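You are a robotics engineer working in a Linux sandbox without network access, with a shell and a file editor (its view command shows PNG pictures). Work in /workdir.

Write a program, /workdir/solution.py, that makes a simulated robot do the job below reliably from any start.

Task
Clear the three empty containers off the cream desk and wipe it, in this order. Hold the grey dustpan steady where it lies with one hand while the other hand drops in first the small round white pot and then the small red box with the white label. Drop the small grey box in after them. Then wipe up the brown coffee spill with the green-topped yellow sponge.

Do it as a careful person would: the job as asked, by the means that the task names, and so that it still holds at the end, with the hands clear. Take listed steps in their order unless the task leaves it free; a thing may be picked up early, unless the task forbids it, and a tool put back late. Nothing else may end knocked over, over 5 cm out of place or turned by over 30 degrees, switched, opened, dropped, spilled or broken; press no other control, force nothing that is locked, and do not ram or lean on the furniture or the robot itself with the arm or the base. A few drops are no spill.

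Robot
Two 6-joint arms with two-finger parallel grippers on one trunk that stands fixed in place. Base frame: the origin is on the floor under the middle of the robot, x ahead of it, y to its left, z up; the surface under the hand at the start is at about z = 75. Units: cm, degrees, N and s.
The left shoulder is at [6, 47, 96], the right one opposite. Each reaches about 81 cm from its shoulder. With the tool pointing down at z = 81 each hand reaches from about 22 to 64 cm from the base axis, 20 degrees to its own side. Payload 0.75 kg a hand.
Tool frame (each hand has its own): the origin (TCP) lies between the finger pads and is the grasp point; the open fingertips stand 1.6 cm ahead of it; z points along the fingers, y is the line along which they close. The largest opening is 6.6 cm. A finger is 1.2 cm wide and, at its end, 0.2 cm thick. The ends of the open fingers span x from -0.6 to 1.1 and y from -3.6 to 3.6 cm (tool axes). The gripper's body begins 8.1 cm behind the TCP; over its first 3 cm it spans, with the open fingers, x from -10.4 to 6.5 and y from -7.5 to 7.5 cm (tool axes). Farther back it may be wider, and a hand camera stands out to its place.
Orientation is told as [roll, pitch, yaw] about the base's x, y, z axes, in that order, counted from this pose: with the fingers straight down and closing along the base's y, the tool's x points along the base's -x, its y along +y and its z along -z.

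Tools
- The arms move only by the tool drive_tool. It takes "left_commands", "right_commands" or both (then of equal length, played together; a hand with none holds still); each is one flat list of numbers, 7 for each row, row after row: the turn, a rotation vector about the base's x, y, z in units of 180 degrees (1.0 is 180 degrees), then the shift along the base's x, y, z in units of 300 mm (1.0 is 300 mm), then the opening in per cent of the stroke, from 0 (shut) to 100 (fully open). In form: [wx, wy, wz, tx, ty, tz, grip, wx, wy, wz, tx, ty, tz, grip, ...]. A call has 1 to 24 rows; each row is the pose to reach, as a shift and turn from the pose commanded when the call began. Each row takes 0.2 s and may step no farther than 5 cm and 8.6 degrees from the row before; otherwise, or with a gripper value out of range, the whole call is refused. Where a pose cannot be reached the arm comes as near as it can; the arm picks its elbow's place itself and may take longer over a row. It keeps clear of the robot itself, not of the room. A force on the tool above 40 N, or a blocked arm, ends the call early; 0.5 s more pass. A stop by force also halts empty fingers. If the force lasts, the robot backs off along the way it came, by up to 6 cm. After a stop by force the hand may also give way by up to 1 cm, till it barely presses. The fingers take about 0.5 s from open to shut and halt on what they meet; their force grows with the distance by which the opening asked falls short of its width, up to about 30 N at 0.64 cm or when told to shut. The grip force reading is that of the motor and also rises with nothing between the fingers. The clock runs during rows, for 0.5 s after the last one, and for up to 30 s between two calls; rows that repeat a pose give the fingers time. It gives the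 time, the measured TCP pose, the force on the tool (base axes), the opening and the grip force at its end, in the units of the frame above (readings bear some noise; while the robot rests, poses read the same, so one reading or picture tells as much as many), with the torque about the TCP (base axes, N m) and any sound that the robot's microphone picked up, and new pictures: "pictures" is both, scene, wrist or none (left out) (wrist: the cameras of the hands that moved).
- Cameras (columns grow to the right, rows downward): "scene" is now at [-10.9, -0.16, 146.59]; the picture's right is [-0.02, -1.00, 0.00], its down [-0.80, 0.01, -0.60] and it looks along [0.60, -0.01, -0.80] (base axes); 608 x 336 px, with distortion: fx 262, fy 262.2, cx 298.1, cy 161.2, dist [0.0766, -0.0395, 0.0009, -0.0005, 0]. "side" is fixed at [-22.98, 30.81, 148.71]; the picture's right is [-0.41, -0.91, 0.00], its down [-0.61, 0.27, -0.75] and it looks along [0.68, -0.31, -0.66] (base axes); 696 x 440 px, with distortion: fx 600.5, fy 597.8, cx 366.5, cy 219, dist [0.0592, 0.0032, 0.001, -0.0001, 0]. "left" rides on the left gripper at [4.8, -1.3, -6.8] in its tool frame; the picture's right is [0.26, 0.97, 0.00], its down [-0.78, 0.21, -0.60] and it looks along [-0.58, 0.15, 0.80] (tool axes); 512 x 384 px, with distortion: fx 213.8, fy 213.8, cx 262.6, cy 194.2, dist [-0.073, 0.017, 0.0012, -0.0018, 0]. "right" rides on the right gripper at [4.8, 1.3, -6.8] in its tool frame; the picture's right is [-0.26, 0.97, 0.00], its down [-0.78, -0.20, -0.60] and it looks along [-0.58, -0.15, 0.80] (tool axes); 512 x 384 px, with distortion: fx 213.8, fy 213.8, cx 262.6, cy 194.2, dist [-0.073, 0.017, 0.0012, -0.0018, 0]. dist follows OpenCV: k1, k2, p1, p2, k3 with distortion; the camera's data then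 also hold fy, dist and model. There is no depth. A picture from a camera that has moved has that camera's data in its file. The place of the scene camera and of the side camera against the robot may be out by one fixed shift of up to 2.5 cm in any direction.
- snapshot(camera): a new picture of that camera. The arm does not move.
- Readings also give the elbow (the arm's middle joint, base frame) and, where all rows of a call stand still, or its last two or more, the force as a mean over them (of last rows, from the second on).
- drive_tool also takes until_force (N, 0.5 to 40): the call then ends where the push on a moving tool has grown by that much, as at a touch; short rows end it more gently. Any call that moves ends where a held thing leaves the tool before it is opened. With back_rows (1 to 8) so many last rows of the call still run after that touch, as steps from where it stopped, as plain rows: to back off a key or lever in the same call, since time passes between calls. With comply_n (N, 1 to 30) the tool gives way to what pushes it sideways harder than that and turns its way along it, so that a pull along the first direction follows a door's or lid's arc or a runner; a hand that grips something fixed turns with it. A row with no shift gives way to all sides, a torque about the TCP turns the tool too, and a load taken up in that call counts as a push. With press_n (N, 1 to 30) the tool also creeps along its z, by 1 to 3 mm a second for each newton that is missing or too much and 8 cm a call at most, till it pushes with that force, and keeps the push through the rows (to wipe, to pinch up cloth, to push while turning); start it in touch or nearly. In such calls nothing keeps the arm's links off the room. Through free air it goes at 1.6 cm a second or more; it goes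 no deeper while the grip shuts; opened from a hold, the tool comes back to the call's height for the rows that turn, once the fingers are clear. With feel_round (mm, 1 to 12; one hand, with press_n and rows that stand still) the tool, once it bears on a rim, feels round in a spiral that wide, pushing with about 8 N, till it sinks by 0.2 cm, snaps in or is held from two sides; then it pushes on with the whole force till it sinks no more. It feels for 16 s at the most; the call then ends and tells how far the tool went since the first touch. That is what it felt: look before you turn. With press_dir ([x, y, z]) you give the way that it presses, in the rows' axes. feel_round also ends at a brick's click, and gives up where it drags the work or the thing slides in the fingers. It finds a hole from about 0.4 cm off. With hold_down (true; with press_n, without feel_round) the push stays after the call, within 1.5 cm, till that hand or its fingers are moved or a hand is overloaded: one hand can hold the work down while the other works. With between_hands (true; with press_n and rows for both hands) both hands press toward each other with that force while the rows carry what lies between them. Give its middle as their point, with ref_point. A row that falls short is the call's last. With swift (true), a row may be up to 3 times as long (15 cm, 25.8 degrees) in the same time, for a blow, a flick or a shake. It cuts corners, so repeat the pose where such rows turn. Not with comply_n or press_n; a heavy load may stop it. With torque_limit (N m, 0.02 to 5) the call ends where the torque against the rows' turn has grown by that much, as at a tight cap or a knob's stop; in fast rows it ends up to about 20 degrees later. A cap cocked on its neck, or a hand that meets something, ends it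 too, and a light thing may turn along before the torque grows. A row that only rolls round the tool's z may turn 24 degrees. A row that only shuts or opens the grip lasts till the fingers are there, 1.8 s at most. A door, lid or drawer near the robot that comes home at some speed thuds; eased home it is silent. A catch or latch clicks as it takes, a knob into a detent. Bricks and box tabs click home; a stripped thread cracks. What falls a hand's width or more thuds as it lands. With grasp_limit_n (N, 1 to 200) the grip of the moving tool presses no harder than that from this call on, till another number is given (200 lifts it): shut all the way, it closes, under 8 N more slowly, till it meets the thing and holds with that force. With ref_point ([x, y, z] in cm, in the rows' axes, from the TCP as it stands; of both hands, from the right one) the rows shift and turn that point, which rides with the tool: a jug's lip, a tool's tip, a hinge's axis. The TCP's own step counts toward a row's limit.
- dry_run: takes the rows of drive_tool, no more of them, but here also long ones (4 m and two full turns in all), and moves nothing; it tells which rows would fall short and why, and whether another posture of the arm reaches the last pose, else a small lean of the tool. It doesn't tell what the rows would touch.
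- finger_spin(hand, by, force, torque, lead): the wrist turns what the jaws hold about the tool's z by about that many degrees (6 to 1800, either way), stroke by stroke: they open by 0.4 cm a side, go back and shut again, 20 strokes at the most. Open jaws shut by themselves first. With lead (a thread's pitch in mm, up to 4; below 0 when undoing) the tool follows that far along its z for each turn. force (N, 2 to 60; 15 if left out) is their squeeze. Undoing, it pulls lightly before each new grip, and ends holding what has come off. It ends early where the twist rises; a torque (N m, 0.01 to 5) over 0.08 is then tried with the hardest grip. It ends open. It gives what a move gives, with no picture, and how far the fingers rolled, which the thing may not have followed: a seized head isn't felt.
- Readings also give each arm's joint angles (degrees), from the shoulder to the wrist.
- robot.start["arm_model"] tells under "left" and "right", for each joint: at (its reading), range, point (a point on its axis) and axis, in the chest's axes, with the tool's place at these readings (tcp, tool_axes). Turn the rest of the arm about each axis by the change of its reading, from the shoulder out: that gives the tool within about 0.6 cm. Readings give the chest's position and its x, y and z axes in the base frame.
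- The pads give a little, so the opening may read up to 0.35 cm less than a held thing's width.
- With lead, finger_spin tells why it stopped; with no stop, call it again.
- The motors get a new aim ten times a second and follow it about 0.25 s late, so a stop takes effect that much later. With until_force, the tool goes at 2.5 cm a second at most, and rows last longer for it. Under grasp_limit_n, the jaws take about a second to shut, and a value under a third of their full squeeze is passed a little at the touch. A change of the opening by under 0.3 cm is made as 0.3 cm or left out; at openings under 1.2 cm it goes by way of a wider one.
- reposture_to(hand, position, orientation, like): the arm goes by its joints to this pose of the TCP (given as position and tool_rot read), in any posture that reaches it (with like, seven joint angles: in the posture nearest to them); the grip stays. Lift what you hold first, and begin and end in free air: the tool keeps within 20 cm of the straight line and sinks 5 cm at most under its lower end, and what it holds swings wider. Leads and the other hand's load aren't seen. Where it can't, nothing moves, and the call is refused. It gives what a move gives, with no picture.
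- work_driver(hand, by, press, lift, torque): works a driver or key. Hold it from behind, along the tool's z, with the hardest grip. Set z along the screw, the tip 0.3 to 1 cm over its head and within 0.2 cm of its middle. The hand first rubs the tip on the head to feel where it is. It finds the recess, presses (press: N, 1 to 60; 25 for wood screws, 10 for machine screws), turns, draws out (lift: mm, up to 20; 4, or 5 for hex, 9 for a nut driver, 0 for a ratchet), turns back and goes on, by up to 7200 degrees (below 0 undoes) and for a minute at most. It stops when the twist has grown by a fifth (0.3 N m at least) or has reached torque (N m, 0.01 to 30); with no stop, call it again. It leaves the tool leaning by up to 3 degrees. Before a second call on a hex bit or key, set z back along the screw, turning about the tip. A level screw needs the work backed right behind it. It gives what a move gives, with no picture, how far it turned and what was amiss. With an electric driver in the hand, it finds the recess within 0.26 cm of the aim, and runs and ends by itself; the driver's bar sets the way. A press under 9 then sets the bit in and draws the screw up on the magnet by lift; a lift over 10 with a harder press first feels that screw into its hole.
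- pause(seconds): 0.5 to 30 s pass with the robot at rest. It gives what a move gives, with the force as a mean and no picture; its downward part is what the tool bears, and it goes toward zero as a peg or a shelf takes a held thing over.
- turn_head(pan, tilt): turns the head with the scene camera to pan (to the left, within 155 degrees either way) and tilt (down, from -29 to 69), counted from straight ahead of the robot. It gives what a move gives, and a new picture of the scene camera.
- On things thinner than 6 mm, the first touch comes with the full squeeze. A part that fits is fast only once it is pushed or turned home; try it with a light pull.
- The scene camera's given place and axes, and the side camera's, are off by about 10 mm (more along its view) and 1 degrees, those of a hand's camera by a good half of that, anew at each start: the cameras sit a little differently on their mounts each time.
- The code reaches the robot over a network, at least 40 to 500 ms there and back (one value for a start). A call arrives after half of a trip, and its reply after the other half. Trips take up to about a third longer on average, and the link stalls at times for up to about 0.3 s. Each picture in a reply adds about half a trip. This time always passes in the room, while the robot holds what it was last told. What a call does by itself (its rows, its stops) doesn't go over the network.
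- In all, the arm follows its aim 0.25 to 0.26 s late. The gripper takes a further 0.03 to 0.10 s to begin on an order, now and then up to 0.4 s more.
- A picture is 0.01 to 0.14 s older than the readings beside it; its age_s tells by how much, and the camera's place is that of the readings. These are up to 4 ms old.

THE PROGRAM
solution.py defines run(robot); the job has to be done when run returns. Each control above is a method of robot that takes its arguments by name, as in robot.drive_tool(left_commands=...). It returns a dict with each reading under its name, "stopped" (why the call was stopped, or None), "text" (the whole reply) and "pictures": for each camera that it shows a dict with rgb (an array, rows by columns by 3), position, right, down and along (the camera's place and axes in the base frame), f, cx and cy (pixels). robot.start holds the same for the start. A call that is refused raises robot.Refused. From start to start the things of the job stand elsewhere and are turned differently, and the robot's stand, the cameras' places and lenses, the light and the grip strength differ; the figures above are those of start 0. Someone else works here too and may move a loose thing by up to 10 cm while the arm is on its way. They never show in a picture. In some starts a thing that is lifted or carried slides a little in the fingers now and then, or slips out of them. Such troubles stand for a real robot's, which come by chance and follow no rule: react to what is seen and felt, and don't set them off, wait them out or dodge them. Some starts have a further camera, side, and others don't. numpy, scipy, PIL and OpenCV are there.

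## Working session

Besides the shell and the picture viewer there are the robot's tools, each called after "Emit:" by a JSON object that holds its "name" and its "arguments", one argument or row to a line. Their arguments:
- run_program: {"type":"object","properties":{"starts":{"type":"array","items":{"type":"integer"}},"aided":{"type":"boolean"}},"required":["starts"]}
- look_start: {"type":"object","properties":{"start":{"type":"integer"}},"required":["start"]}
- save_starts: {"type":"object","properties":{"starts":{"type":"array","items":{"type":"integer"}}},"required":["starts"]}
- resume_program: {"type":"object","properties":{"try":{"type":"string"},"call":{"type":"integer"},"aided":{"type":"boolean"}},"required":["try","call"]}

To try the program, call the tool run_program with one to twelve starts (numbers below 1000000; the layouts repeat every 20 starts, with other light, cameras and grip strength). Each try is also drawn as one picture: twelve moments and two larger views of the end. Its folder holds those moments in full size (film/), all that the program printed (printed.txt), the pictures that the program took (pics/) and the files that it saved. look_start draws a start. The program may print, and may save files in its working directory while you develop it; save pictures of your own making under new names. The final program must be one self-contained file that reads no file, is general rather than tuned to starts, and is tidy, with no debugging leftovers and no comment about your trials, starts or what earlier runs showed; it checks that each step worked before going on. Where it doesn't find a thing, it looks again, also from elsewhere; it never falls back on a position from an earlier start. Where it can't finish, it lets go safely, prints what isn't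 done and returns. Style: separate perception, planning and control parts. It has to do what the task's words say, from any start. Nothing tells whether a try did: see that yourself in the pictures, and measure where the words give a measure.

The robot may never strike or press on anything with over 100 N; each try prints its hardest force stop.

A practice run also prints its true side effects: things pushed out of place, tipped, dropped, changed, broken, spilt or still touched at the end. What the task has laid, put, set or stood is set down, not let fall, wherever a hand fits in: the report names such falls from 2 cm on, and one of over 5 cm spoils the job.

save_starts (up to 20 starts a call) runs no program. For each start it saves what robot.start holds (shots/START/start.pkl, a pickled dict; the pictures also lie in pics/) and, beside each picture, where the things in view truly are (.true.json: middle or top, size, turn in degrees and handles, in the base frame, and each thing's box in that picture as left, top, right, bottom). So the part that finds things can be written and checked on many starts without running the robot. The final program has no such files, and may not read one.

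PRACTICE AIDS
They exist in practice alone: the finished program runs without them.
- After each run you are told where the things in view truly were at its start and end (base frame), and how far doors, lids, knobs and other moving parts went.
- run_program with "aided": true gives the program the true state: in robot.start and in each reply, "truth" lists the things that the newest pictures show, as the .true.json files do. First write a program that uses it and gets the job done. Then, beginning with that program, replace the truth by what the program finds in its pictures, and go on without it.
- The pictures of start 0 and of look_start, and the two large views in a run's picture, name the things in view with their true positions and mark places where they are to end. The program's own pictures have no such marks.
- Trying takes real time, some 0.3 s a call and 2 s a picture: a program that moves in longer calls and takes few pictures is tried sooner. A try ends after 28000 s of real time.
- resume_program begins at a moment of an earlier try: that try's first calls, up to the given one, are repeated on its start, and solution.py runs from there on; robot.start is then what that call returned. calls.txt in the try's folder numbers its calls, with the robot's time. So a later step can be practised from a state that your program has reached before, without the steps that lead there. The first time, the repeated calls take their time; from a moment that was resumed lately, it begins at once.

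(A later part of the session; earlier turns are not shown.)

```bash
cd /workdir; sed -n '/^def run/,$p' runs/006_start0/solution.py | head -120; cat runs/006_start0/printed.txt | cut -c1-200 | head -150
```

```text
def run(robot):
    x=X(robot)
    try:
        x.cmdto('right',Pose(np.array([25,-35,112.]),tool_axes(30)))
        x.cmdto('left',Pose(np.array([44,18,100.]),tool_axes(-30)))
        a=np.radians(-48)
        P=lambda rad,z,tilt:Pose(np.array([6+rad*np.cos(a),47+rad*np.sin(a),z]),tool_axes(-48,tilt))
        for z,tilt in ((88,20),(83,35),(92,35),(84,45)):
            base=59+20*np.sin(np.radians(tilt))
            x.cmdto('left',P(base-12,z+3,tilt))
            for rad in base+np.array([-5,-3,-2,-1,0,1,2,4,-3,-6]):
                r=x.cmdto('left',P(rad,z,tilt)); x.show('left',P(rad,z,tilt),f'r{rad:.1f} tilt{tilt}'); print('    ',r['left_joint angles'],[l for l in r['text'].split('\n') if 'reach' in l],[k for k in r if 'reach' in k or 'short' in k])
        x.cmdto('left',Pose(np.array([40,18,100.]),tool_axes(-30)))
        for p,yaw in (([20,30,110],-50),([14,22,112],-70),([8,20,112],-90),([20,30,120],-50)):
            g=Pose(np.array(p,float),tool_axes(yaw)); r=x.cmdto('left',g,pictures='scene',tag='park'); x.show('left',g); print(r['left_joint angles'],r['left_elbow'],[l for l in r['text'].split('\n') if 'reach' in l])
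    finally:
        x.save()
r60.8 tilt20 left goal [46.7  1.8 88. ] err [-0.23  0.49 -0.56] [-0.   0.6 -0.1] lag [-0.23  0.49 -0.56] F [-14.9, 16.8, -1.5] op 6.61 0.0 t 8.1
     [47.6, 42.6, 0.0, 62.5, 0.7, 55.4, -0.7] [] []
r62.8 tilt20 left goal [48.   0.3 88. ] err [-0.21  0.44 -0.53] [-0.1  0.7 -0.1] lag [-0.21  0.44 -0.53] F [-17.2, 19.1, -1.2] op 6.61 0.0 t 8.9
     [47.7, 47.8, 0.0, 52.7, 0.7, 60.0, -0.6] [] []
r63.8 tilt20 left goal [48.7 -0.4 88. ] err [-0.24  0.43 -0.47] [-0.1  0.7 -0.1] lag [-0.24  0.43 -0.47] F [-19.1, 21.6, -1.9] op 6.61 0.1 t 9.7
     [47.7, 50.6, 0.0, 47.2, 0.7, 62.7, -0.6] [] []
r64.8 tilt20 left goal [49.4 -1.2 88. ] err [-0.15  0.38 -0.55] [-0.2  0.6 -0.1] lag [-0.15  0.38 -0.55] F [6.0, -5.4, 4.1] op 6.61 0.0 t 10.8
     [47.7, 54.4, 0.0, 40.1, 0.7, 65.9, -0.6] [] []
r65.8 tilt20 left goal [50.1 -1.9 88. ] err [-0.19  0.39 -0.51] [-0.2  0.6 -0.1] lag [-0.19  0.39 -0.51] F [-22.1, 23.1, -2.2] op 6.61 0.1 t 11.6
     [47.7, 58.4, 0.0, 32.2, 0.7, 69.6, -0.5] [] []
r66.8 tilt20 left goal [50.7 -2.7 88. ] err [-0.26  0.49 -0.57] [-0.2  0.6 -0.2] lag [-0.26  0.49 -0.57] F [-15.2, 17.9, -1.3] op 6.61 0.0 t 12.5
     [47.7, 64.9, 0.0, 19.6, 0.7, 75.8, -0.5] [] []
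r67.8 tilt20 left goal [51.4 -3.4 88. ] err [-0.92  1.23 -0.58] [-0.2  0.6 -0.2] lag [-0.92  1.23 -0.58] F [-14.9, 17.0, -0.5] op 6.61 0.1 t 13.3
     [47.7, 65.1, 0.0, 19.2, 0.7, 75.9, -0.5] ['left hand out of reach, approached as far as the arm can: row 1 (row 1: the arm is stretched; short by 1.2 cm and 0.0 degrees)'] ['left hand out of reac
r69.8 tilt20 left goal [52.7 -4.9 88. ] err [-2.19  2.62 -0.57] [-0.3  0.5 -0.2] lag [-2.19  2.62 -0.57] F [-10.9, 11.8, 0.5] op 6.61 0.0 t 14.1
     [47.7, 66.6, 0.0, 16.2, 0.7, 77.4, -0.5] ['left hand out of reach, approached as far as the arm can: row 1 (row 1: joint 2 at its end (1 is at the shoulder); short by 1.9 cm and 0.0 degrees)'] ['
r62.8 tilt20 left goal [48.   0.3 88. ] err [-2.22  2.63 -2.54] [1.3 1.8 0.1] lag [-2.22  2.63 -2.54] F [17.2, -17.9, -2.0] op 6.61 0.1 t 15.5
     [47.7, 43.0, 0.0, 65.3, 0.6, 54.0, -0.4] [] []
r59.8 tilt20 left goal [46.   2.5 88. ] err [-2.35  2.71 -2.32] [1.2 1.8 0.1] lag [-2.35  2.71 -2.32] F [15.8, -15.7, -2.8] op 6.61 0.1 t 16.5
     [47.7, 36.4, 0.0, 77.1, 0.7, 48.7, -0.5] [] []
r65.5 tilt35 left goal [49.8 -1.7 83. ] err [-2.55  2.84 -0.56] [-0.1  0.4 -0.2] lag [-2.55  2.84 -0.56] F [-12.6, 14.2, 2.3] op 6.61 0.0 t 18.9
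     [47.8, 42.1, 0.0, 78.9, 1.3, 24.4, -1.4] [] []
r67.5 tilt35 left goal [51.1 -3.1 83. ] err [-2.48  2.81 -0.66] [ 0.   0.4 -0.2] lag [-2.48  2.81 -0.66] F [-12.6, 15.9, 2.6] op 6.61 0.0 t 19.9
     [47.8, 46.0, 0.0, 71.4, 1.1, 27.9, -1.2] [] []
r68.5 tilt35 left goal [51.8 -3.9 83. ] err [-2.44  2.76 -0.68] [ 0.   0.4 -0.2] lag [-2.44  2.76 -0.68] F [-14.8, 16.6, 2.1] op 6.61 0.0 t 20.7
     [47.8, 48.1, 0.0, 67.3, 1.1, 29.9, -1.1] [] []
r69.5 tilt35 left goal [52.5 -4.6 83. ] err [-2.43  2.75 -0.62] [ 0.   0.4 -0.2] lag [-2.43  2.75 -0.62] F [-15.2, 17.4, 1.6] op 6.61 0.2 t 21.5
     [47.8, 50.2, 0.0, 63.0, 1.0, 32.1, -1.1] [] []
r70.5 tilt35 left goal [53.2 -5.4 83. ] err [-2.44  2.76 -0.62] [ 0.   0.4 -0.2] lag [-2.44  2.76 -0.62] F [-15.4, 19.4, 2.8] op 6.61 0.1 t 22.3
     [47.8, 52.4, 0.0, 58.6, 0.9, 34.3, -0.9] [] []
r71.5 tilt35 left goal [53.8 -6.1 83. ] err [-2.42  2.71 -0.67] [ 0.   0.4 -0.1] lag [-2.42  2.71 -0.67] F [-17.7, 20.6, 2.7] op 6.61 0.0 t 23.3
     [47.8, 55.1, 0.0, 53.3, 0.8, 36.9, -0.7] [] []
r72.5 tilt35 left goal [54.5 -6.9 83. ] err [-2.38  2.65 -0.8 ] [ 0.   0.4 -0.2] lag [-2.38  2.65 -0.8 ] F [-18.9, 21.7, 2.0] op 6.61 0.0 t 24.1
     [47.9, 58.3, 0.0, 47.4, 0.8, 39.8, -0.8] [] []
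r74.5 tilt35 left goal [55.8 -8.3 83. ] err [-2.44  2.66 -0.91] [ 0.1  0.5 -0.3] lag [-2.44  2.66 -0.91] F [-20.2, 22.5, 2.1] op 6.61 0.1 t 25.0
     [47.9, 66.1, 0.0, 32.0, 0.8, 47.4, -0.7] [] []
r67.5 tilt35 left goal [51.1 -3.1 83. ] err [-2.59  2.87 -3.  ] [ 1.6  1.9 -0.1] lag [-2.59  2.87 -3.  ] F [15.3, -17.7, -6.3] op 6.61 0.0 t 26.2
     [47.9, 48.9, 0.0, 69.7, 0.9, 28.9, -0.8] [] []
r64.5 tilt35 left goal [49.1 -0.9 83. ] err [-2.6   2.87 -2.68] [ 1.6  1.9 -0.1] lag [-2.6   2.87 -2.68] F [14.2, -16.3, -6.5] op 6.61 0.1 t 27.2
     [47.9, 43.2, 0.0, 80.5, 1.1, 23.7, -1.1] [] []
r65.5 tilt35 left goal [49.8 -1.7 92. ] err [-2.46  2.67 -0.47] [ 0.   0.4 -0.2] lag [-2.46  2.67 -0.47] F [-14.0, 15.7, -0.8] op 6.61 0.1 t 30.1
     [47.9, 34.7, 0.0, 73.4, 0.8, 37.2, -0.8] [] []
r67.5 tilt35 left goal [51.1 -3.1 92. ] err [-2.53  2.71 -0.61] [-0.1  0.5 -0.3] lag [-2.53  2.71 -0.61] F [-14.9, 16.8, -1.3] op 6.61 0.0 t 30.9
     [47.9, 38.8, 0.0, 66.4, 0.8, 40.1, -0.8] [] []
r68.5 tilt35 left goal [51.8 -3.9 92. ] err [-2.47  2.64 -0.64] [ 0.   0.4 -0.3] lag [-2.47  2.64 -0.64] F [-16.0, 17.0, -1.6] op 6.61 0.0 t 31.7
     [47.9, 41.3, 0.0, 61.8, 0.8, 42.2, -0.8] [] []
r69.5 tilt35 left goal [52.5 -4.6 92. ] err [-2.47  2.66 -0.68] [ 0.   0.4 -0.2] lag [-2.47  2.66 -0.68] F [-16.5, 18.5, -1.6] op 6.61 0.0 t 32.6
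     [47.9, 43.8, 0.0, 57.4, 0.8, 44.2, -0.7] [] []
r70.5 tilt35 left goal [53.2 -5.4 92. ] err [-2.41  2.62 -0.7 ] [ 0.   0.4 -0.2] lag [-2.41  2.62 -0.7 ] F [-18.8, 20.4, -1.7] op 6.61 0.0 t 33.4
     [47.9, 46.6, 0.0, 52.2, 0.7, 46.5, -0.7] [] []
r71.5 tilt35 left goal [53.8 -6.1 92. ] err [-2.4   2.61 -0.8 ] [ 0.   0.4 -0.2] lag [-2.4   2.61 -0.8 ] F [-19.0, 21.3, -2.3] op 6.61 0.0 t 34.2
     [47.9, 49.8, 0.0, 46.3, 0.7, 49.3, -0.6] [] []
r72.5 tilt35 left goal [54.5 -6.9 92. ] err [-2.4   2.59 -0.76] [-0.1  0.5 -0.4] lag [-2.4   2.59 -0.76] F [-21.6, 23.7, -2.5] op 6.61 0.1 t 35.0
     [47.9, 53.3, 0.0, 39.5, 0.7, 52.6, -0.6] [] []
r74.5 tilt35 left goal [55.8 -8.3 92. ] err [-2.49  2.68 -0.78] [ 0.   0.4 -0.3] lag [-2.49  2.68 -0.78] F [-6.2, 6.4, 0.1] op 6.61 0.1 t 35.9
     [47.9, 66.5, 0.0, 13.7, 0.6, 65.2, -0.5] [] []
r67.5 tilt35 left goal [51.1 -3.1 92. ] err [-2.36  2.58 -2.87] [ 1.6  1.9 -0.1] lag [-2.36  2.58 -2.87] F [16.8, -19.7, -1.4] op 6.61 0.0 t 37.2
     [47.9, 41.8, 0.0, 64.5, 0.7, 41.1, -0.6] [] []
r64.5 tilt35 left goal [49.1 -0.9 92. ] err [-2.32  2.53 -2.67] [ 1.5  1.8 -0.1] lag [-2.32  2.53 -2.67] F [15.5, -17.1, -3.3] op 6.61 0.1 t 38.2
     [47.9, 35.5, 0.0, 75.6, 0.7, 36.2, -0.7] [] []
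r68.1 tilt45 left goal [51.6 -3.6 84. ] err [-2.47  2.64 -0.54] [-0.2  0.4 -0.5] lag [-2.47  2.64 -0.54] F [-12.2, 14.1, 2.8] op 6.61 0.0 t 40.9
     [47.8, 43.7, 0.0, 78.4, 3.5, 13.0, -3.6] [] []
r70.1 tilt45 left goal [52.9 -5.1 84. ] err [-2.46  2.64 -0.57] [-0.2  0.4 -0.6] lag [-2.46  2.64 -0.57] F [-15.1, 14.9, 2.7] op 6.61 0.1 t 41.7
     [47.8, 47.3, 0.0, 71.2, 2.9, 16.6, -3.1] [] []
r71.1 tilt45 left goal [53.6 -5.9 84. ] err [-2.37  2.57 -0.57] [-0.2  0.4 -0.5] lag [-2.37  2.57 -0.57] F [-14.8, 16.5, 3.3] op 6.61 0.1 t 42.5
     [47.8, 49.5, 0.0, 66.9, 2.6, 18.7, -2.7] [] []
r72.1 tilt45 left goal [54.3 -6.6 84. ] err [-2.5   2.65 -0.62] [-0.2  0.4 -0.6] lag [-2.5   2.65 -0.62] F [-16.3, 17.2, 3.0] op 6.61 0.1 t 43.4
     [47.8, 51.4, 0.0, 63.3, 2.5, 20.5, -2.7] [] []
r73.1 tilt45 left goal [54.9 -7.4 84. ] err [-2.48  2.68 -0.71] [-0.1  0.4 -0.6] lag [-2.48  2.68 -0.71] F [-17.2, 18.5, 2.8] op 6.61 0.0 t 44.2
     [47.8, 53.7, 0.0, 58.8, 2.3, 22.7, -2.4] [] []
r74.1 tilt45 left goal [55.6 -8.1 84. ] err [-2.49  2.68 -0.76] [-0.1  0.4 -0.6] lag [-2.49  2.68 -0.76] F [-18.4, 19.7, 2.9] op 6.61 0.1 t 45.0
     [47.8, 56.2, 0.0, 53.9, 2.0, 25.1, -2.2] [] []
r75.1 tilt45 left goal [56.3 -8.8 84. ] err [-2.43  2.63 -0.75] [-0.1  0.4 -0.5] lag [-2.43  2.63 -0.75] F [-19.4, 21.2, 2.7] op 6.61 0.1 t 45.8
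     [47.8, 59.2, 0.0, 47.9, 1.7, 28.2, -1.8] [] []
r77.1 tilt45 left goal [ 57.6 -10.3  84. ] err [-2.38  2.62 -0.82] [-0.1  0.5 -0.5] lag [-2.38  2.62 -0.82] F [-20.9, 23.2, 3.2] op 6.61 0.1 t 46.6
     [47.8, 66.9, 0.0, 32.6, 1.3, 35.9, -1.4] [] []
r70.1 tilt45 left goal [52.9 -5.1 84. ] err [-2.49  2.75 -3.28] [ 1.4  2.  -0.3] lag [-2.49  2.75 -3.28] F [16.7, -16.9, -7.7] op 6.61 0.0 t 47.9
     [47.8, 50.5, 0.0, 69.5, 2.2, 17.4, -2.2] [] []
r67.1 tilt45 left goal [50.9 -2.9 84. ] err [-2.46  2.74 -2.93] [ 1.4  1.7 -0.1] lag [-2.46  2.74 -2.93] F [13.8, -13.5, -7.1] op 6.61 0.0 t 48.7
     [47.8, 44.9, 0.0, 80.4, 2.4, 12.0, -2.4] [] []
 left goal [ 20.  30. 110.] err [-1.75  1.98 -0.05] [-0.3  0.2  0.3] lag [-1.75  1.98 -0.05] F [6.9, -7.6, 6.2] op 6.61 0.0 t 53.7
[50.4, -30.7, 0.0, 110.9, 0.4, 99.7, 0.8] [-0.5, 54.9, 124.79] []
 left goal [ 14.  22. 112.] err [-1.96  2.65 -0.01] [-0.4  0.3  0.3] lag [-1.96  2.65 -0.01] F [-1.7, 8.5, -10.9] op 6.61 0.0 t 55.2
[74.6, -23.2, 0.0, 101.6, 0.3, 101.3, 4.9] [4.3, 53.1, 125.9] []
 left goal [  8.  20. 112.] err [-1.8   2.62  0.12] [-0.   0.3  0.6] lag [-1.8   2.62  0.12] F [-0.1, 9.4, -8.3] op 6.61 0.0 t 56.5
[89.2, -20.7, 0.0, 99.3, 0.4, 101.4, -0.2] [5.9, 51.99, 126.2] []
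 left goal [ 20.  30. 120.] err [-2.48  2.21 -0.05] [-0.6 -0.1 -0.2] lag [-2.48  2.21 -0.05] F [-3.7, 3.3, -12.8] op 6.61 0.1 t 58.4
[51.8, -26.0, 0.0, 87.4, 0.3, 118.1, 1.6] [1.21, 53.1, 125.6] []
```

View /workdir/runs/006_start0/film.png

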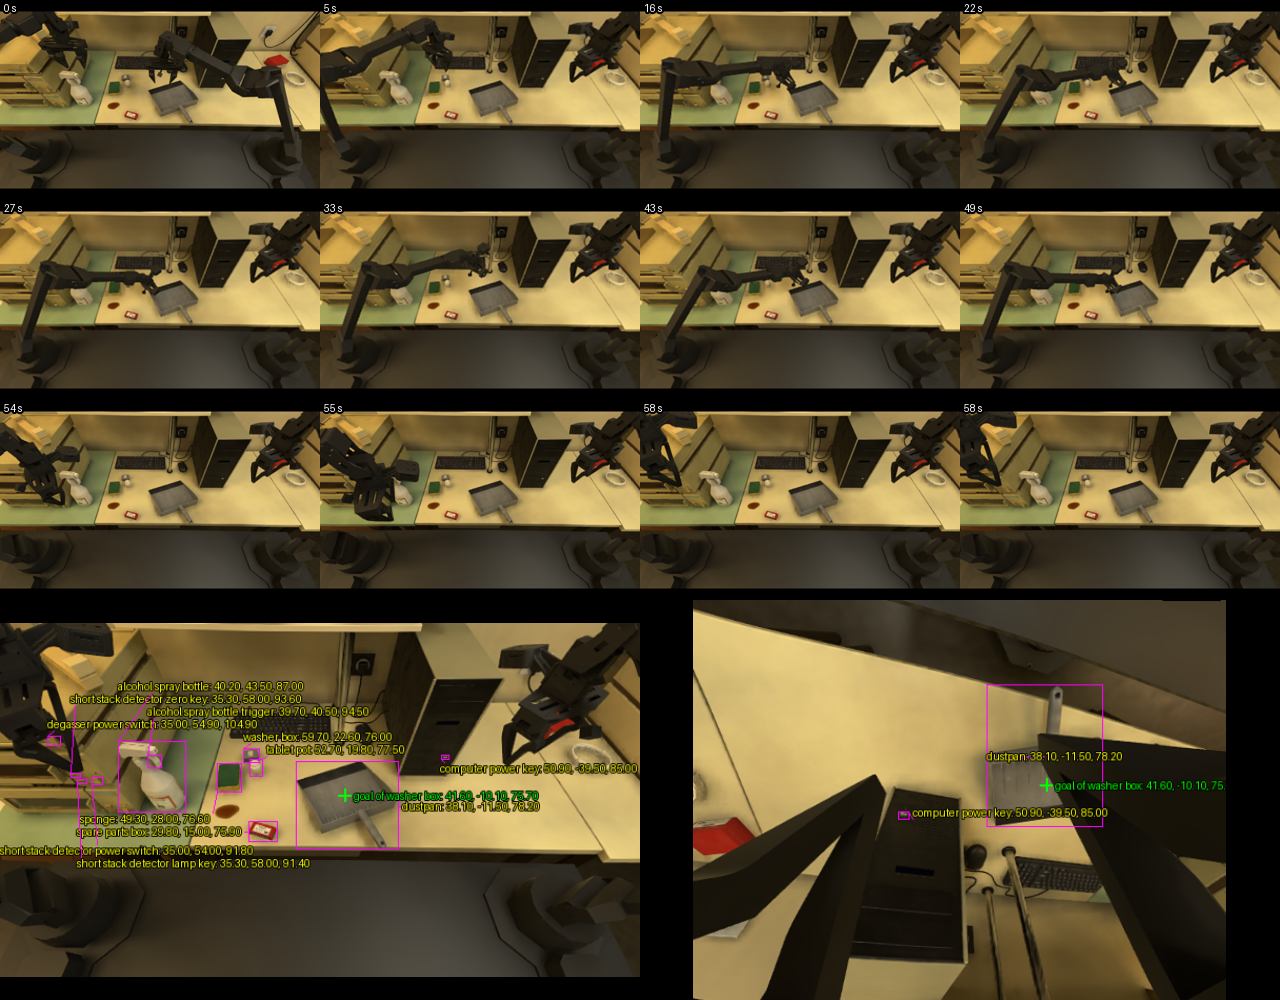

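```bash
cd /workdir; sed -n '/^def run/,$p' runs/005_start0/solution.py; cut -c1-170 runs/005_start0/printed.txt | head -110
```

```text
def run(robot):
    x=X(robot)
    try:
        x.cmdto('right',Pose(np.array([30,-30,108.]),tool_axes(30)))
        x.cmdto('left',Pose(np.array([44,22,100.]),tool_axes(0)))
        Ei=E0.inverse()
        T=lambda p,R:Pose(np.array(p,float),R)@Ei
        def to(g,tag='to',**kw):
            a=x.read('left')
            x.cmdto('left',Pose(x.cmd['left'].p+g.p-a.p,turn_by(turn_between(a.R,g.R))@x.cmd['left'].R),step=1,**kw); x.show('left',g,tag)
        def down(c,R,zs):
            for z in zs: to(T([c[0],c[1],z],R),'down')
        for side,off,dz in ((1,0.45,0.3),(-1,-0.45,-.3),(1,-.45,-.3),(-1,.45,.3),(1,0,0)):
            r=x.snap('side','pre'); c,yaw=spongepose(r); print('sponge',c,yaw,'side',side,'off',off,dz)
            if c[2]>77: return
            left=turn('z',yaw)[:,1]
            def P(out,z,lean):
                R=tool_axes(yaw,0,-side*lean); tip=np.r_[c[:2],z+dz]+side*left*(3.2+out+off)
                return T(tip-R@[0.25,side*3.3,1.6],R)
            x.go('left',P(.7,83,15),n=0,grip=100)
            for out,z,lean in ((.7,81,15),(.7,79.5,15),(.7,78.3,15),(.7,77.3,15),(.1,77.3,15),(-.4,77.3,15),(-.6,77.3,12),(-.8,77.3,9),(-1,77.3,6),(-1.15,77.2,3),(-1.25,77,0),(-1.25,76.3-dz,0)):
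                to(P(out,z,lean),f'{out} {z} {lean}')
                if lean==9: r=x.snap('left','mid')
            r=x.snap('left','down'); print(truth(r,'sponge'))
            x.by('left',[0,0,0],grip=55,hold=3); r=x.snap('left','grip'); print(truth(r,'sponge'))
            x.by('left',[0,0,6],step=1.5); r=x.snap('side','lift'); print(truth(r,'sponge'))
            R=tool_axes(7)
            if off:
                down([49.3,27],R,(81,79.5,78.5,77.9)); x.by('left',[0,0,0],grip=100,hold=3);x.by('left',[0,0,8],step=1.5)
        def arc(a,z,rad=36.9,yaw=-33):
            return T([6+rad*np.cos(np.radians(a)),47+rad*np.sin(np.radians(a)),z],tool_axes(yaw+a+33))
        x.go('left',arc(-45,84),n=0)
        for z in (81,79.5,78.5,77.9,77.5): to(arc(-45,z))
        x.snap('side','wipe')
        for seq in ((-39,-33,-27),(-33,-39,-45),(-39,-33,-27),(-33,-39,-45)):
            for a in seq: to(arc(a,77.5))
            r=x.snap('side','wipe'); print(truth(r,'sponge'))
        x.by('left',[0,0,8],step=1.5); x.go('left',T([49.3,27,84],tool_axes(7)),n=0); x.snap('side','end'); x.snap('left','end')
        down([49.3,27],R,(81,79.5,78.5,77.9)); x.by('left',[0,0,0],grip=100,hold=3);x.by('left',[0,0,12],step=1.5); x.snap('side','end'); x.snap('left','end')
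    finally:
        x.save()
sponge [49.3 28.  76.6] 7.0457691248674905 side 1 off 0.45 0.3
go left goal [49.4 29.6 85.5] err [-0.17  0.06  0.39] [ 0.3 -0.7  0. ] lag [-0.17  0.06  0.39] F [3.5, -0.9, 5.2] op 6.61 0.1 t 6.5
0.7 81 15 left goal [49.4 29.6 83.5] err [ 0.01  0.   -0.13] [-0.3  0.2  0.3] lag [-0.16  0.07  0.26] F [2.4, -1.1, 5.8] op 6.61 0.1 t 7.7
0.7 79.5 15 left goal [49.4 29.6 82. ] err [0.   0.07 0.01] [-0.1  0.2 -0.2] lag [-0.15  0.14  0.26] F [3.0, -0.4, 5.5] op 6.61 0.0 t 8.7
0.7 78.3 15 left goal [49.4 29.6 80.8] err [-0.03  0.09  0.1 ] [ 0.  -0.4  0. ] lag [-0.18  0.23  0.36] F [3.4, -0.1, 5.3] op 6.61 0.1 t 9.7
0.7 77.3 15 left goal [49.4 29.6 79.8] err [-0.34  0.05 -0.27] [0.3 0.8 0.1] lag [-0.52  0.28  0.09] F [-11.8, 3.3, 3.2] op 6.61 0.0 t 10.7
0.1 77.3 15 left goal [49.5 29.  79.8] err [-0.08  0.05 -0.06] [0.  0.2 0. ] lag [-0.6   0.33  0.03] F [-10.6, 4.3, 4.3] op 6.61 0.1 t 11.6
-0.4 77.3 15 left goal [49.5 28.5 79.8] err [ 0.1   0.04 -0.02] [-0.1 -0.1  0. ] lag [-0.5   0.37  0.01] F [-14.9, 6.5, 2.6] op 6.61 0.1 t 12.4
-0.6 77.3 12 left goal [49.6 28.2 79.6] err [ 0.14 -0.04 -0.06] [-0.2 -0.4 -0. ] lag [-0.36  0.34 -0.06] F [-15.2, 5.3, 2.5] op 6.61 0.0 t 13.2
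-0.8 77.3 9 left goal [49.6 27.9 79.5] err [0.   0.   0.09] [-0.1 -0.1  0. ] lag [-0.36  0.34  0.04] F [-15.8, 6.0, 2.3] op 6.61 0.0 t 14.0
-1 77.3 6 left goal [49.6 27.6 79.3] err [-0.   -0.03 -0.08] [ 0.4 -0.1 -0.1] lag [-0.37  0.31 -0.04] F [-14.8, 7.2, 2.0] op 6.61 0.0 t 15.1
-1.15 77.2 3 left goal [49.7 27.4 79.1] err [ 0.07  0.05 -0.01] [-0.2  0.3  0. ] lag [-0.3   0.36 -0.06] F [-16.0, 7.2, 1.3] op 6.61 0.1 t 15.9
-1.25 77 0 left goal [49.7 27.2 78.7] err [-0.05 -0.06  0.08] [-0.1  0.1 -0. ] lag [-0.35  0.31  0.03] F [-15.0, 7.5, 3.3] op 6.61 0.2 t 16.7
-1.25 76.0 0 left goal [49.7 27.2 77.7] err [-0.05  0.   -0.07] [ 0.3  0.1 -0.2] lag [-0.41  0.31 -0.04] F [-14.9, 7.2, 3.2] op 6.61 0.1 t 17.7
{'name': 'sponge', 'centre': [49.3, 27.1, 76.6], 'corners': [[54.1, 24.7, 75.3], [53.3, 30.6, 75.3], [44.4, 29.5, 76.7], [45.2, 23.5, 75.3]], 'top_z': 78.2}
by left goal [49.6 27.2 77.6] err [ 0.04 -0.01 -0.02] [0. 0. 0.] lag [-0.37  0.3  -0.06] F [-6.6, 3.5, 4.0] op 3.83 7.6 t 19.5
{'name': 'sponge', 'centre': [49.3, 27.1, 76.6], 'corners': [[53.9, 24.6, 75.3], [53.1, 30.8, 75.4], [44.6, 29.6, 75.3], [45.4, 23.5, 75.3]], 'top_z': 78.3}
by left goal [49.7 27.2 83.6] err [-0.51  0.21 -2.  ] [ 0.9  1.8 -0. ] lag [-0.88  0.51 -2.06] F [-0.6, 1.5, -8.2] op 3.8 7.8 t 21.1
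{'name': 'sponge', 'centre': [48.7, 27.3, 80.5], 'corners': [[53.5, 24.9, 81.6], [52.5, 31.0, 79.1], [44.1, 29.9, 79.4], [44.9, 23.7, 79.3]], 'top_z': 82.2}
down left goal [49.3 27.  80.8] err [ 0.35 -0.06  0.56] [-0.  -0.1  0.2] lag [-0.52  0.45 -1.5 ] F [18.2, -7.5, -5.0] op 3.8 6.5 t 22.1
down left goal [49.3 27.  79.3] err [ 0.23 -0.2   1.15] [-0.6 -1.5  0.1] lag [-0.29  0.25 -0.34] F [8.1, -3.2, 2.3] op 3.8 7.6 t 23.3
down left goal [49.3 27.  78.3] err [-0.12 -0.1   0.42] [-0.3 -0.3 -0.3] lag [-0.41  0.15  0.08] F [-8.7, 3.2, 4.2] op 3.8 7.0 t 24.5
down left goal [49.3 27.  77.7] err [-0.02 -0.1  -0.04] [-0.   0.1  0. ] lag [-0.42  0.06  0.04] F [-16.3, 6.9, 3.8] op 3.8 7.9 t 25.6
by left goal [49.3 27.  77.6] err [ 0.06  0.01 -0.05] [ 0.  -0.1 -0. ] lag [-0.36  0.07 -0.01] F [-4.0, 1.3, 2.4] op 6.61 0.0 t 27.2
by left goal [49.4 27.  85.6] err [-0.43  0.23 -2.07] [ 0.8  1.9 -0.1] lag [-0.79  0.3  -2.08] F [-1.2, -0.2, -9.1] op 6.61 0.0 t 29.0
sponge [48.6 27.3 76.6] 3.179830119864249 side -1 off -0.45 -0.3
go left goal [48.9 26.7 84.9] err [-0.36  0.24 -0.16] [-0.3 -0.2 -0.2] lag [-0.36  0.24 -0.16] F [-16.0, 10.1, -0.6] op 6.61 0.0 t 30.4
0.7 81 15 left goal [48.9 26.7 82.9] err [-0.11  0.11  0.16] [ 0.4  0.3 -0.1] lag [-0.48  0.35 -0.01] F [-14.6, 8.7, 3.1] op 6.61 0.0 t 31.4
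0.7 79.5 15 left goal [48.9 26.7 81.4] err [ 0.21 -0.14  0.22] [ 0.1 -0.2  0.1] lag [-0.27  0.22  0.21] F [-2.3, 2.2, 5.0] op 6.61 0.0 t 32.4
0.7 78.3 15 left goal [48.9 26.7 80.2] err [ 0.08 -0.15  0.04] [-0.3 -0.3 -0.1] lag [-0.19  0.07  0.24] F [3.9, -2.9, 5.1] op 6.61 0.2 t 33.5
0.7 77.3 15 left goal [48.9 26.7 79.2] err [-0.13 -0.04 -0.06] [-0.   0.2 -0.1] lag [-0.33  0.03  0.18] F [-2.0, 0.0, 3.7] op 6.61 0.1 t 34.5
0.1 77.3 15 left goal [48.9 27.3 79.2] err [-0.01 -0.05 -0.31] [0.  0.4 0. ] lag [-0.34 -0.02 -0.14] F [6.3, -4.5, 3.5] op 6.61 0.2 t 35.3
-0.4 77.3 15 left goal [48.9 27.8 79.2] err [-0.28  0.   -0.97] [ 0.5  0.5 -0.2] lag [-0.62 -0.01 -1.11] F [15.4, -11.1, -3.9] op 6.61 0.1 t 36.1
-0.6 77.3 12 left goal [48.8 28.1 79.1] err [-0.14  0.27 -0.52] [0.7 0.6 0.3] lag [-0.75  0.26 -1.63] F [16.9, -10.7, -4.7] op 6.61 0.0 t 36.9
-0.8 77.3 9 left goal [48.8 28.5 78.9] err [0.04 0.13 0.09] [0.1 0.1 0.3] lag [-0.71  0.39 -1.55] F [17.3, -8.6, -5.3] op 6.61 0.1 t 37.8
-1 77.3 6 left goal [48.8 28.7 78.7] err [-0.03 -0.05  0.14] [-0.1  0.2 -0.2] lag [-0.74  0.33 -1.4 ] F [16.7, -8.6, -5.5] op 6.61 0.0 t 38.7
-1.15 77.2 3 left goal [48.8 29.  78.5] err [ 0.05 -0.07  0.18] [-0.2 -0.4  0.3] lag [-0.69  0.26 -1.22] F [15.8, -7.8, -4.3] op 6.61 0.1 t 39.5
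-1.25 77 0 left goal [48.8 29.2 78.1] err [ 0.13 -0.1   0.18] [-0.1  0.1  0.2] lag [-0.56  0.17 -1.04] F [14.8, -8.0, -2.7] op 6.61 0.1 t 40.4
-1.25 76.6 0 left goal [48.8 29.2 77.7] err [ 0.09 -0.13  0.33] [-0.6 -0.4 -0.3] lag [-0.47  0.04 -0.71] F [12.7, -5.7, -0.3] op 6.61 0.1 t 41.2
{'name': 'sponge', 'centre': [48.6, 29.0, 77.0], 'corners': [[53.4, 26.2, 76.3], [52.7, 32.6, 77.7], [44.0, 31.8, 77.7], [44.4, 25.4, 76.5]], 'top_z': 79.2}
STOPPED stopped in row 3 (left hand): the held thing left the tool; the commanded pose is now the measured one
by left goal [48.9 29.  78. ] err [-0.1   0.21 -0.14] [ 0.1  0.1 -0.2] lag [0. 0. 0.] F [-5.5, 1.1, 1.1] op 3.77 7.0 t 43.5
{'name': 'sponge', 'centre': [48.5, 29.3, 77.0], 'corners': [[53.1, 26.4, 76.5], [52.4, 32.9, 77.6], [44.2, 32.4, 77.6], [44.5, 25.7, 76.6]], 'top_z': 79.3}
by left goal [48.8 29.2 83.9] err [-0.35  0.12 -1.34] [ 0.6  1.6 -0.1] lag [-0.35  0.12 -1.34] F [0.7, 0.9, -9.8] op 3.68 3.9 t 45.0
{'name': 'sponge', 'centre': [48.1, 29.8, 80.4], 'corners': [[52.7, 26.8, 80.7], [52.3, 33.3, 80.2], [43.6, 32.9, 80.3], [44.0, 26.3, 80.8]], 'top_z': 83.3}
STOPPED stopped in row 3 (left hand): the held thing left the tool; the commanded pose is now the measured one
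down left goal [49.3 27.  80.8] err [-0.07  1.04  2.46] [-0.5 -0.9 -2. ] lag [0. 0. 0.] F [4.5, -3.0, -1.5] op 3.62 2.0 t 46.6
down left goal [49.3 27.  79.3] err [-0.24  0.35  0.7 ] [ 0.1 -0.1 -0.3] lag [-0.24  0.35  0.7 ] F [-12.7, 6.0, 4.8] op 3.62 1.3 t 48.2
down left goal [49.3 27.  78.3] err [ 0.15 -0.21  0.32] [-0.2 -0.2  0. ] lag [-0.08  0.14  1.03] F [-12.2, 5.1, 8.8] op 3.6 1.6 t 49.2
down left goal [49.3 27.  77.7] err [ 0.39 -0.34  0.47] [-0.6 -0.7  0.1] lag [ 0.31 -0.2   1.5 ] F [0.0, -1.9, 12.7] op 3.6 0.8 t 50.0
by left goal [49.7 26.7 78.2] err [ 0.01 -0.04 -0.04] [ 0.3 -0.3 -0.3] lag [ 0.32 -0.24  1.46] F [0.4, -2.2, 12.1] op 6.58 0.1 t 51.6
by left goal [49.7 26.7 86.1] err [-0.86  0.53 -2.95] [1.6 3.  0.1] lag [-0.54  0.29 -1.49] F [-1.3, 0.0, -8.9] op 6.58 0.1 t 53.5
sponge [48.7 27.1 76.6] 7.678963807368689 side 1 off -0.45 -0.3
go left goal [48.9 27.8 84.9] err [-0.29  0.08 -1.02] [ 0.9  1.6 -0. ] lag [-0.29  0.08 -1.02] F [16.9, -5.2, -3.8] op 6.58 0.1 t 54.8
0.7 81 15 left goal [48.9 27.8 82.9] err [0.03 0.   0.46] [-0.3 -0.5  0.1] lag [-0.26  0.09 -0.56] F [13.1, -5.0, -1.7] op 6.58 0.1 t 55.8
0.7 79.5 15 left goal [48.9 27.8 81.4] err [ 0.32 -0.09  1.41] [-0.7 -1.8  0.1] lag [0.06 0.   0.84] F [3.4, -1.1, 6.3] op 6.58 0.1 t 56.9
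0.7 78.3 15 left goal [48.9 27.8 80.2] err [-0.1   0.07 -0.08] [-0.1  0.2 -0.2] lag [-0.04  0.07  0.76] F [-3.2, 0.8, 4.0] op 6.58 0.1 t 58.1
0.7 77.3 15 left goal [48.9 27.8 79.2] err [ 0.01  0.11 -0.03] [0.  0.2 0.1] lag [-0.03  0.19  0.73] F [-1.2, 1.2, 4.7] op 6.58 0.1 t 59.0
0.1 77.3 15 left goal [49.  27.2 79.2] err [-0.23  0.22 -0.19] [0.3 0.3 0.4] lag [-0.26  0.41  0.54] F [-14.1, 5.3, 4.7] op 6.58 0.1 t 59.8
-0.4 77.3 15 left goal [49.  26.7 79.2] err [ 0.01 -0.03 -0.07] [ 0.1 -0.1 -0.1] lag [-0.25  0.38  0.47] F [-14.1, 5.2, 2.8] op 6.58 0.0 t 60.6
-0.6 77.3 12 left goal [49.1 26.4 79. ] err [ 0.12 -0.01 -0.02] [-0.4 -0.2 -0.2] lag [-0.13  0.37  0.44] F [-14.2, 5.8, 3.1] op 6.58 0.0 t 61.4
-0.8 77.3 9 left goal [49.1 26.1 78.9] err [0.03 0.01 0.05] [ 0.1  0.1 -0. ] lag [-0.1   0.38  0.5 ] F [-14.2, 7.0, 2.7] op 6.58 0.4 t 62.2
-1 77.3 6 left goal [49.2 25.8 78.7] err [ 0.01 -0.01  0.02] [ 0.1 -0.2  0. ] lag [-0.09  0.37  0.52] F [-15.5, 7.9, 1.8] op 6.58 0.4 t 63.2
-1.15 77.2 3 left goal [49.2 25.6 78.5] err [-0.05 -0.01 -0.05] [-0.  -0.   0.1] lag [-0.14  0.36  0.46] F [-14.8, 7.4, 3.8] op 6.58 0.3 t 64.0
-1.25 77 0 left goal [49.2 25.4 78.1] err [-0.02  0.02 -0.03] [ 0.  -0.2  0. ] lag [-0.16  0.38  0.44] F [-15.0, 8.9, 3.5] op 6.58 0.1 t 64.9
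-1.25 76.6 0 left goal [49.2 25.4 77.7] err [-0.01 -0.11  0.02] [0.3 0.3 0. ] lag [-0.17  0.27  0.46] F [-15.4, 7.7, 3.6] op 6.58 0.0 t 65.7
{'name': 'sponge', 'centre': [49.2, 25.3, 76.6], 'corners': [[54.2, 23.2, 75.3], [53.1, 29.1, 75.3], [44.3, 27.5, 75.3], [45.3, 21.6, 77.9]], 'top_z': 78.2}
by left goal [49.2 25.3 77.7] err [ 0.   -0.11  0.01] [-0.2  0.2 -0.5] lag [-0.17  0.16  0.47] F [-6.5, 4.1, 3.3] op 3.8 7.6 t 67.5
{'name': 'sponge', 'centre': [49.2, 25.2, 76.6], 'corners': [[54.1, 22.9, 75.3], [52.9, 29.0, 75.4], [44.5, 27.6, 75.4], [45.5, 21.5, 75.4]], 'top_z': 78.2}
by left goal [49.2 25.2 83.7] err [-0.48  0.25 -2.15] [ 1.   2.2 -0.1] lag [-0.65  0.41 -1.68] F [-1.6, 1.2, -8.7] op 3.77 6.7 t 69.1
{'name': 'sponge', 'centre': [48.7, 25.4, 80.2], 'corners': [[53.6, 23.2, 81.3], [52.5, 29.1, 81.4], [43.9, 27.9, 79.2], [45.0, 21.7, 79.2]], 'top_z': 82.1}
down left goal [49.3 27.  80.8] err [ 0.12 -0.27  0.47] [-0.2 -0.4  0.3] lag [-0.53  0.14 -1.21] F [18.6, -8.4, -4.3] op 3.77 7.2 t 70.3
down left goal [49.3 27.  79.3] err [ 0.35 -0.02  1.49] [-0.7 -1.7 -0.2] lag [-0.18  0.13  0.29] F [6.5, -4.5, 2.4] op 3.77 7.1 t 71.3
down left goal [49.3 27.  78.3] err [0.08 0.1  0.35] [-0.3 -0.5  0.1] lag [-0.09  0.23  0.64] F [-3.3, 2.7, 5.1] op 3.77 7.1 t 72.5
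down left goal [49.3 27.  77.7] err [-0.08  0.22  0.08] [0.2 0.2 0. ] lag [-0.17  0.45  0.72] F [-13.0, 6.8, 6.7] op 3.8 7.9 t 73.3
by left goal [49.3 27.3 77.8] err [ 0.11 -0.1  -0.06] [-0.1 -0.3  0. ] lag [-0.06  0.35  0.66] F [-2.5, 0.9, 5.9] op 6.61 0.1 t 75.3
by left goal [49.4 27.2 85.7] err [-0.33  0.13 -2.18] [ 1.1  2.4 -0. ] lag [-0.39  0.48 -1.52] F [-0.6, 0.1, -9.2] op 6.61 0.0 t 77.2
sponge [49.  27.5 76.6] 3.8568009855898424 side -1 off 0.45 0.3
go left goal [49.4 26.  85.5] err [-0.13  0.19  0.44] [-0.5 -0.3 -0.1] lag [-0.13  0.19  0.44] F [-16.6, 10.8, -0.5] op 6.61 0.1 t 78.5
0.7 81 15 left goal [49.4 26.  83.5] err [0.03 0.02 0.08] [ 0.2  0.1 -0.2] lag [-0.1   0.2   0.51] F [-14.9, 10.5, 1.4] op 6.61 0.1 t 80.0
0.7 79.5 15 left goal [49.4 26.  82. ] err [ 0.19 -0.17  0.28] [ 0.  -0.1 -0.2] lag [0.09 0.03 0.79] F [4.1, -2.5, 5.7] op 6.61 0.1 t 81.0
0.7 78.3 15 left goal [49.4 26.  80.8] err [ 0.02 -0.04  0.05] [ 0.  -0.1 -0.3] lag [ 0.11 -0.02  0.83] F [3.0, -2.6, 5.2] op 6.61 0.1 t 82.0
0.7 77.3 15 left goal [49.4 26.  79.8] err [-0.05  0.01 -0.1 ] [ 0.1 -0.1  0. ] lag [ 0.06 -0.01  0.73] F [0.2, -1.0, 5.0] op 6.61 0.1 t 83.0
0.1 77.3 15 left goal [49.4 26.6 79.8] err [-0.19  0.03 -0.56] [0.4 0.3 0.2] lag [-0.13  0.02  0.16] F [7.5, -4.9, 2.1] op 6.61 0.1 t 83.8
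-0.4 77.3 15 left goal [49.3 27.1 79.8] err [-0.27  0.11 -0.9 ] [0.5 1.  0.1] lag [-0.4   0.13 -0.74] F [15.1, -8.9, -2.7] op 6.61 0.3 t 84.7
-0.6 77.3 12 left goal [49.3 27.5 79.7] err [-0.05  0.18 -0.46] [0.7 0.7 0.1] lag [-0.45  0.3  -1.2 ] F [19.0, -10.7, -5.6] op 6.61 0.1 t 85.5
-0.8 77.3 9 left goal [49.3 27.8 79.5] err [ 0.07 -0.01  0.11] [-0.3 -0.2 -0.2] lag [-0.37  0.29 -1.1 ] F [17.1, -9.4, -5.6] op 6.61 0.0 t 86.3
-1 77.3 6 left goal [49.3 28.  79.3] err [-0.12  0.02  0.03] [-0.   0.   0.3] lag [-0.49  0.31 -1.06] F [16.2, -9.5, -5.2] op 6.61 0.0 t 87.5
-1.15 77.2 3 left goal [49.2 28.3 79.1] err [ 0.03 -0.11 -0.05] [-0.1  0.4  0.1] lag [-0.46  0.2  -1.11] F [18.0, -8.0, -6.2] op 6.61 0.0 t 88.3
-1.25 77 0 left goal [49.2 28.5 78.7] err [0.03 0.02 0.13] [ 0.1 -0.3 -0. ] lag [-0.42  0.21 -0.98] F [16.5, -9.1, -5.9] op 6.61 0.4 t 89.1
-1.25 76.0 0 left goal [49.2 28.5 77.7] err [ 0.31 -0.05  1.04] [-0.9 -1.  -0. ] lag [-0.11  0.16  0.06] F [9.2, -4.6, 0.5] op 6.61 0.1 t 90.1
{'name': 'sponge', 'centre': [49.1, 28.4, 76.6], 'corners': [[53.8, 25.7, 75.3], [53.4, 31.7, 77.9], [44.5, 31.1, 76.7], [44.9, 25.1, 77.9]], 'top_z': 78.2}
by left goal [49.5 28.4 78.7] err [ 0.    0.01 -0.11] [-0.1 -0.2 -0. ] lag [-0.11  0.17 -0.05] F [9.7, -4.1, 1.9] op 3.77 5.5 t 92.0
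{'name': 'sponge', 'centre': [49.1, 28.3, 76.6], 'corners': [[53.7, 25.5, 75.4], [53.3, 31.7, 75.4], [44.6, 31.1, 75.4], [45.0, 24.9, 75.4]], 'top_z': 78.3}
by left goal [49.5 28.4 84.6] err [-0.58  0.24 -1.55] [ 0.6  1.5 -0.1] lag [-0.69  0.41 -1.6 ] F [-1.9, 0.3, -8.6] op 3.74 4.2 t 93.5
{'name': 'sponge', 'centre': [48.5, 28.6, 80.6], 'corners': [[52.9, 25.7, 79.2], [52.5, 32.1, 79.3], [43.9, 31.5, 79.7], [44.3, 25.2, 79.5]], 'top_z': 82.5}
down left goal [49.3 27.  80.8] err [ 0.43 -0.04  2.01] [-0.3 -1.3 -0.1] lag [-0.26  0.37  0.42] F [-13.1, 7.2, 2.5] op 3.74 4.6 t 95.0
down left goal [49.3 27.  79.3] err [ 0.47 -0.2   0.42] [-0.5 -1.1 -0.1] lag [0.22 0.18 0.84] F [2.4, -1.5, 5.2] op 3.74 4.6 t 96.4
down left goal [49.3 27.  78.3] err [ 0.22 -0.13  0.39] [-0.3 -0.6  0.3] lag [0.44 0.05 1.24] F [4.6, -2.1, 9.0] op 3.77 5.5 t 97.4
down left goal [49.3 27.  77.7] err [0.01 0.01 0.21] [ 0.1 -0.   0. ] lag [0.46 0.06 1.45] F [-4.5, 0.8, 12.3] op 3.77 7.5 t 98.6
by left goal [49.4 27.1 77.9] err [-0.21  0.12 -0.75] [ 0.5  0.7 -0. ] lag [0.25 0.18 0.7 ] F [-0.3, 1.4, 3.3] op 6.55 0.1 t 100.2
by left goal [49.1 27.2 85.2] err [-0.72  0.26 -2.15] [ 1.1  2.3 -0.1] lag [-0.47  0.44 -1.45] F [-1.6, 0.8, -8.4] op 6.55 0.0 t 102.1
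sponge [48.1 27.5 76.6] 7.0457691248674905 side 1 off 0 0
go left goal [48.3 28.6 85.2] err [-0.17  0.13 -0.84] [0.7 1.3 0.1] lag [-0.17  0.13 -0.84] F [16.6, -5.8, -4.3] op 6.55 0.1 t 103.6
0.7 81 15 left goal [48.3 28.6 83.2] err [0.1  0.06 0.58] [-0.2 -0.7 -0.1] lag [-0.08  0.19 -0.26] F [11.8, -2.7, -1.0] op 6.55 0.2 t 104.6
0.7 79.5 15 left goal [48.3 28.6 81.7] err [ 0.28 -0.05  1.14] [-0.6 -1.4 -0.1] lag [0.2  0.14 0.87] F [3.7, -0.5, 6.2] op 6.55 0.1 t 105.8
0.7 78.3 15 left goal [48.3 28.6 80.5] err [-0.14  0.11 -0.08] [-0.2  0.2  0.1] lag [0.06 0.25 0.79] F [-1.7, 1.8, 5.0] op 6.55 0.0 t 107.0
0.7 77.3 15 left goal [48.3 28.6 79.5] err [-0.25  0.15 -0.2 ] [0.2 0.6 0.2] lag [-0.19  0.4   0.59] F [-7.7, 2.8, 4.5] op 6.55 0.1 t 107.8
0.1 77.3 15 left goal [48.3 28.  79.5] err [-0.13 -0.07 -0.15] [ 0.   0.2 -0.4] lag [-0.32  0.33  0.44] F [-12.6, 5.7, 4.5] op 6.55 0.1 t 108.7
-0.4 77.3 15 left goal [48.4 27.5 79.5] err [-0.01  0.06 -0.01] [-0.1 -0.1  0.1] lag [-0.33  0.39  0.43] F [-12.4, 5.5, 4.9] op 6.55 0.0 t 109.5
```

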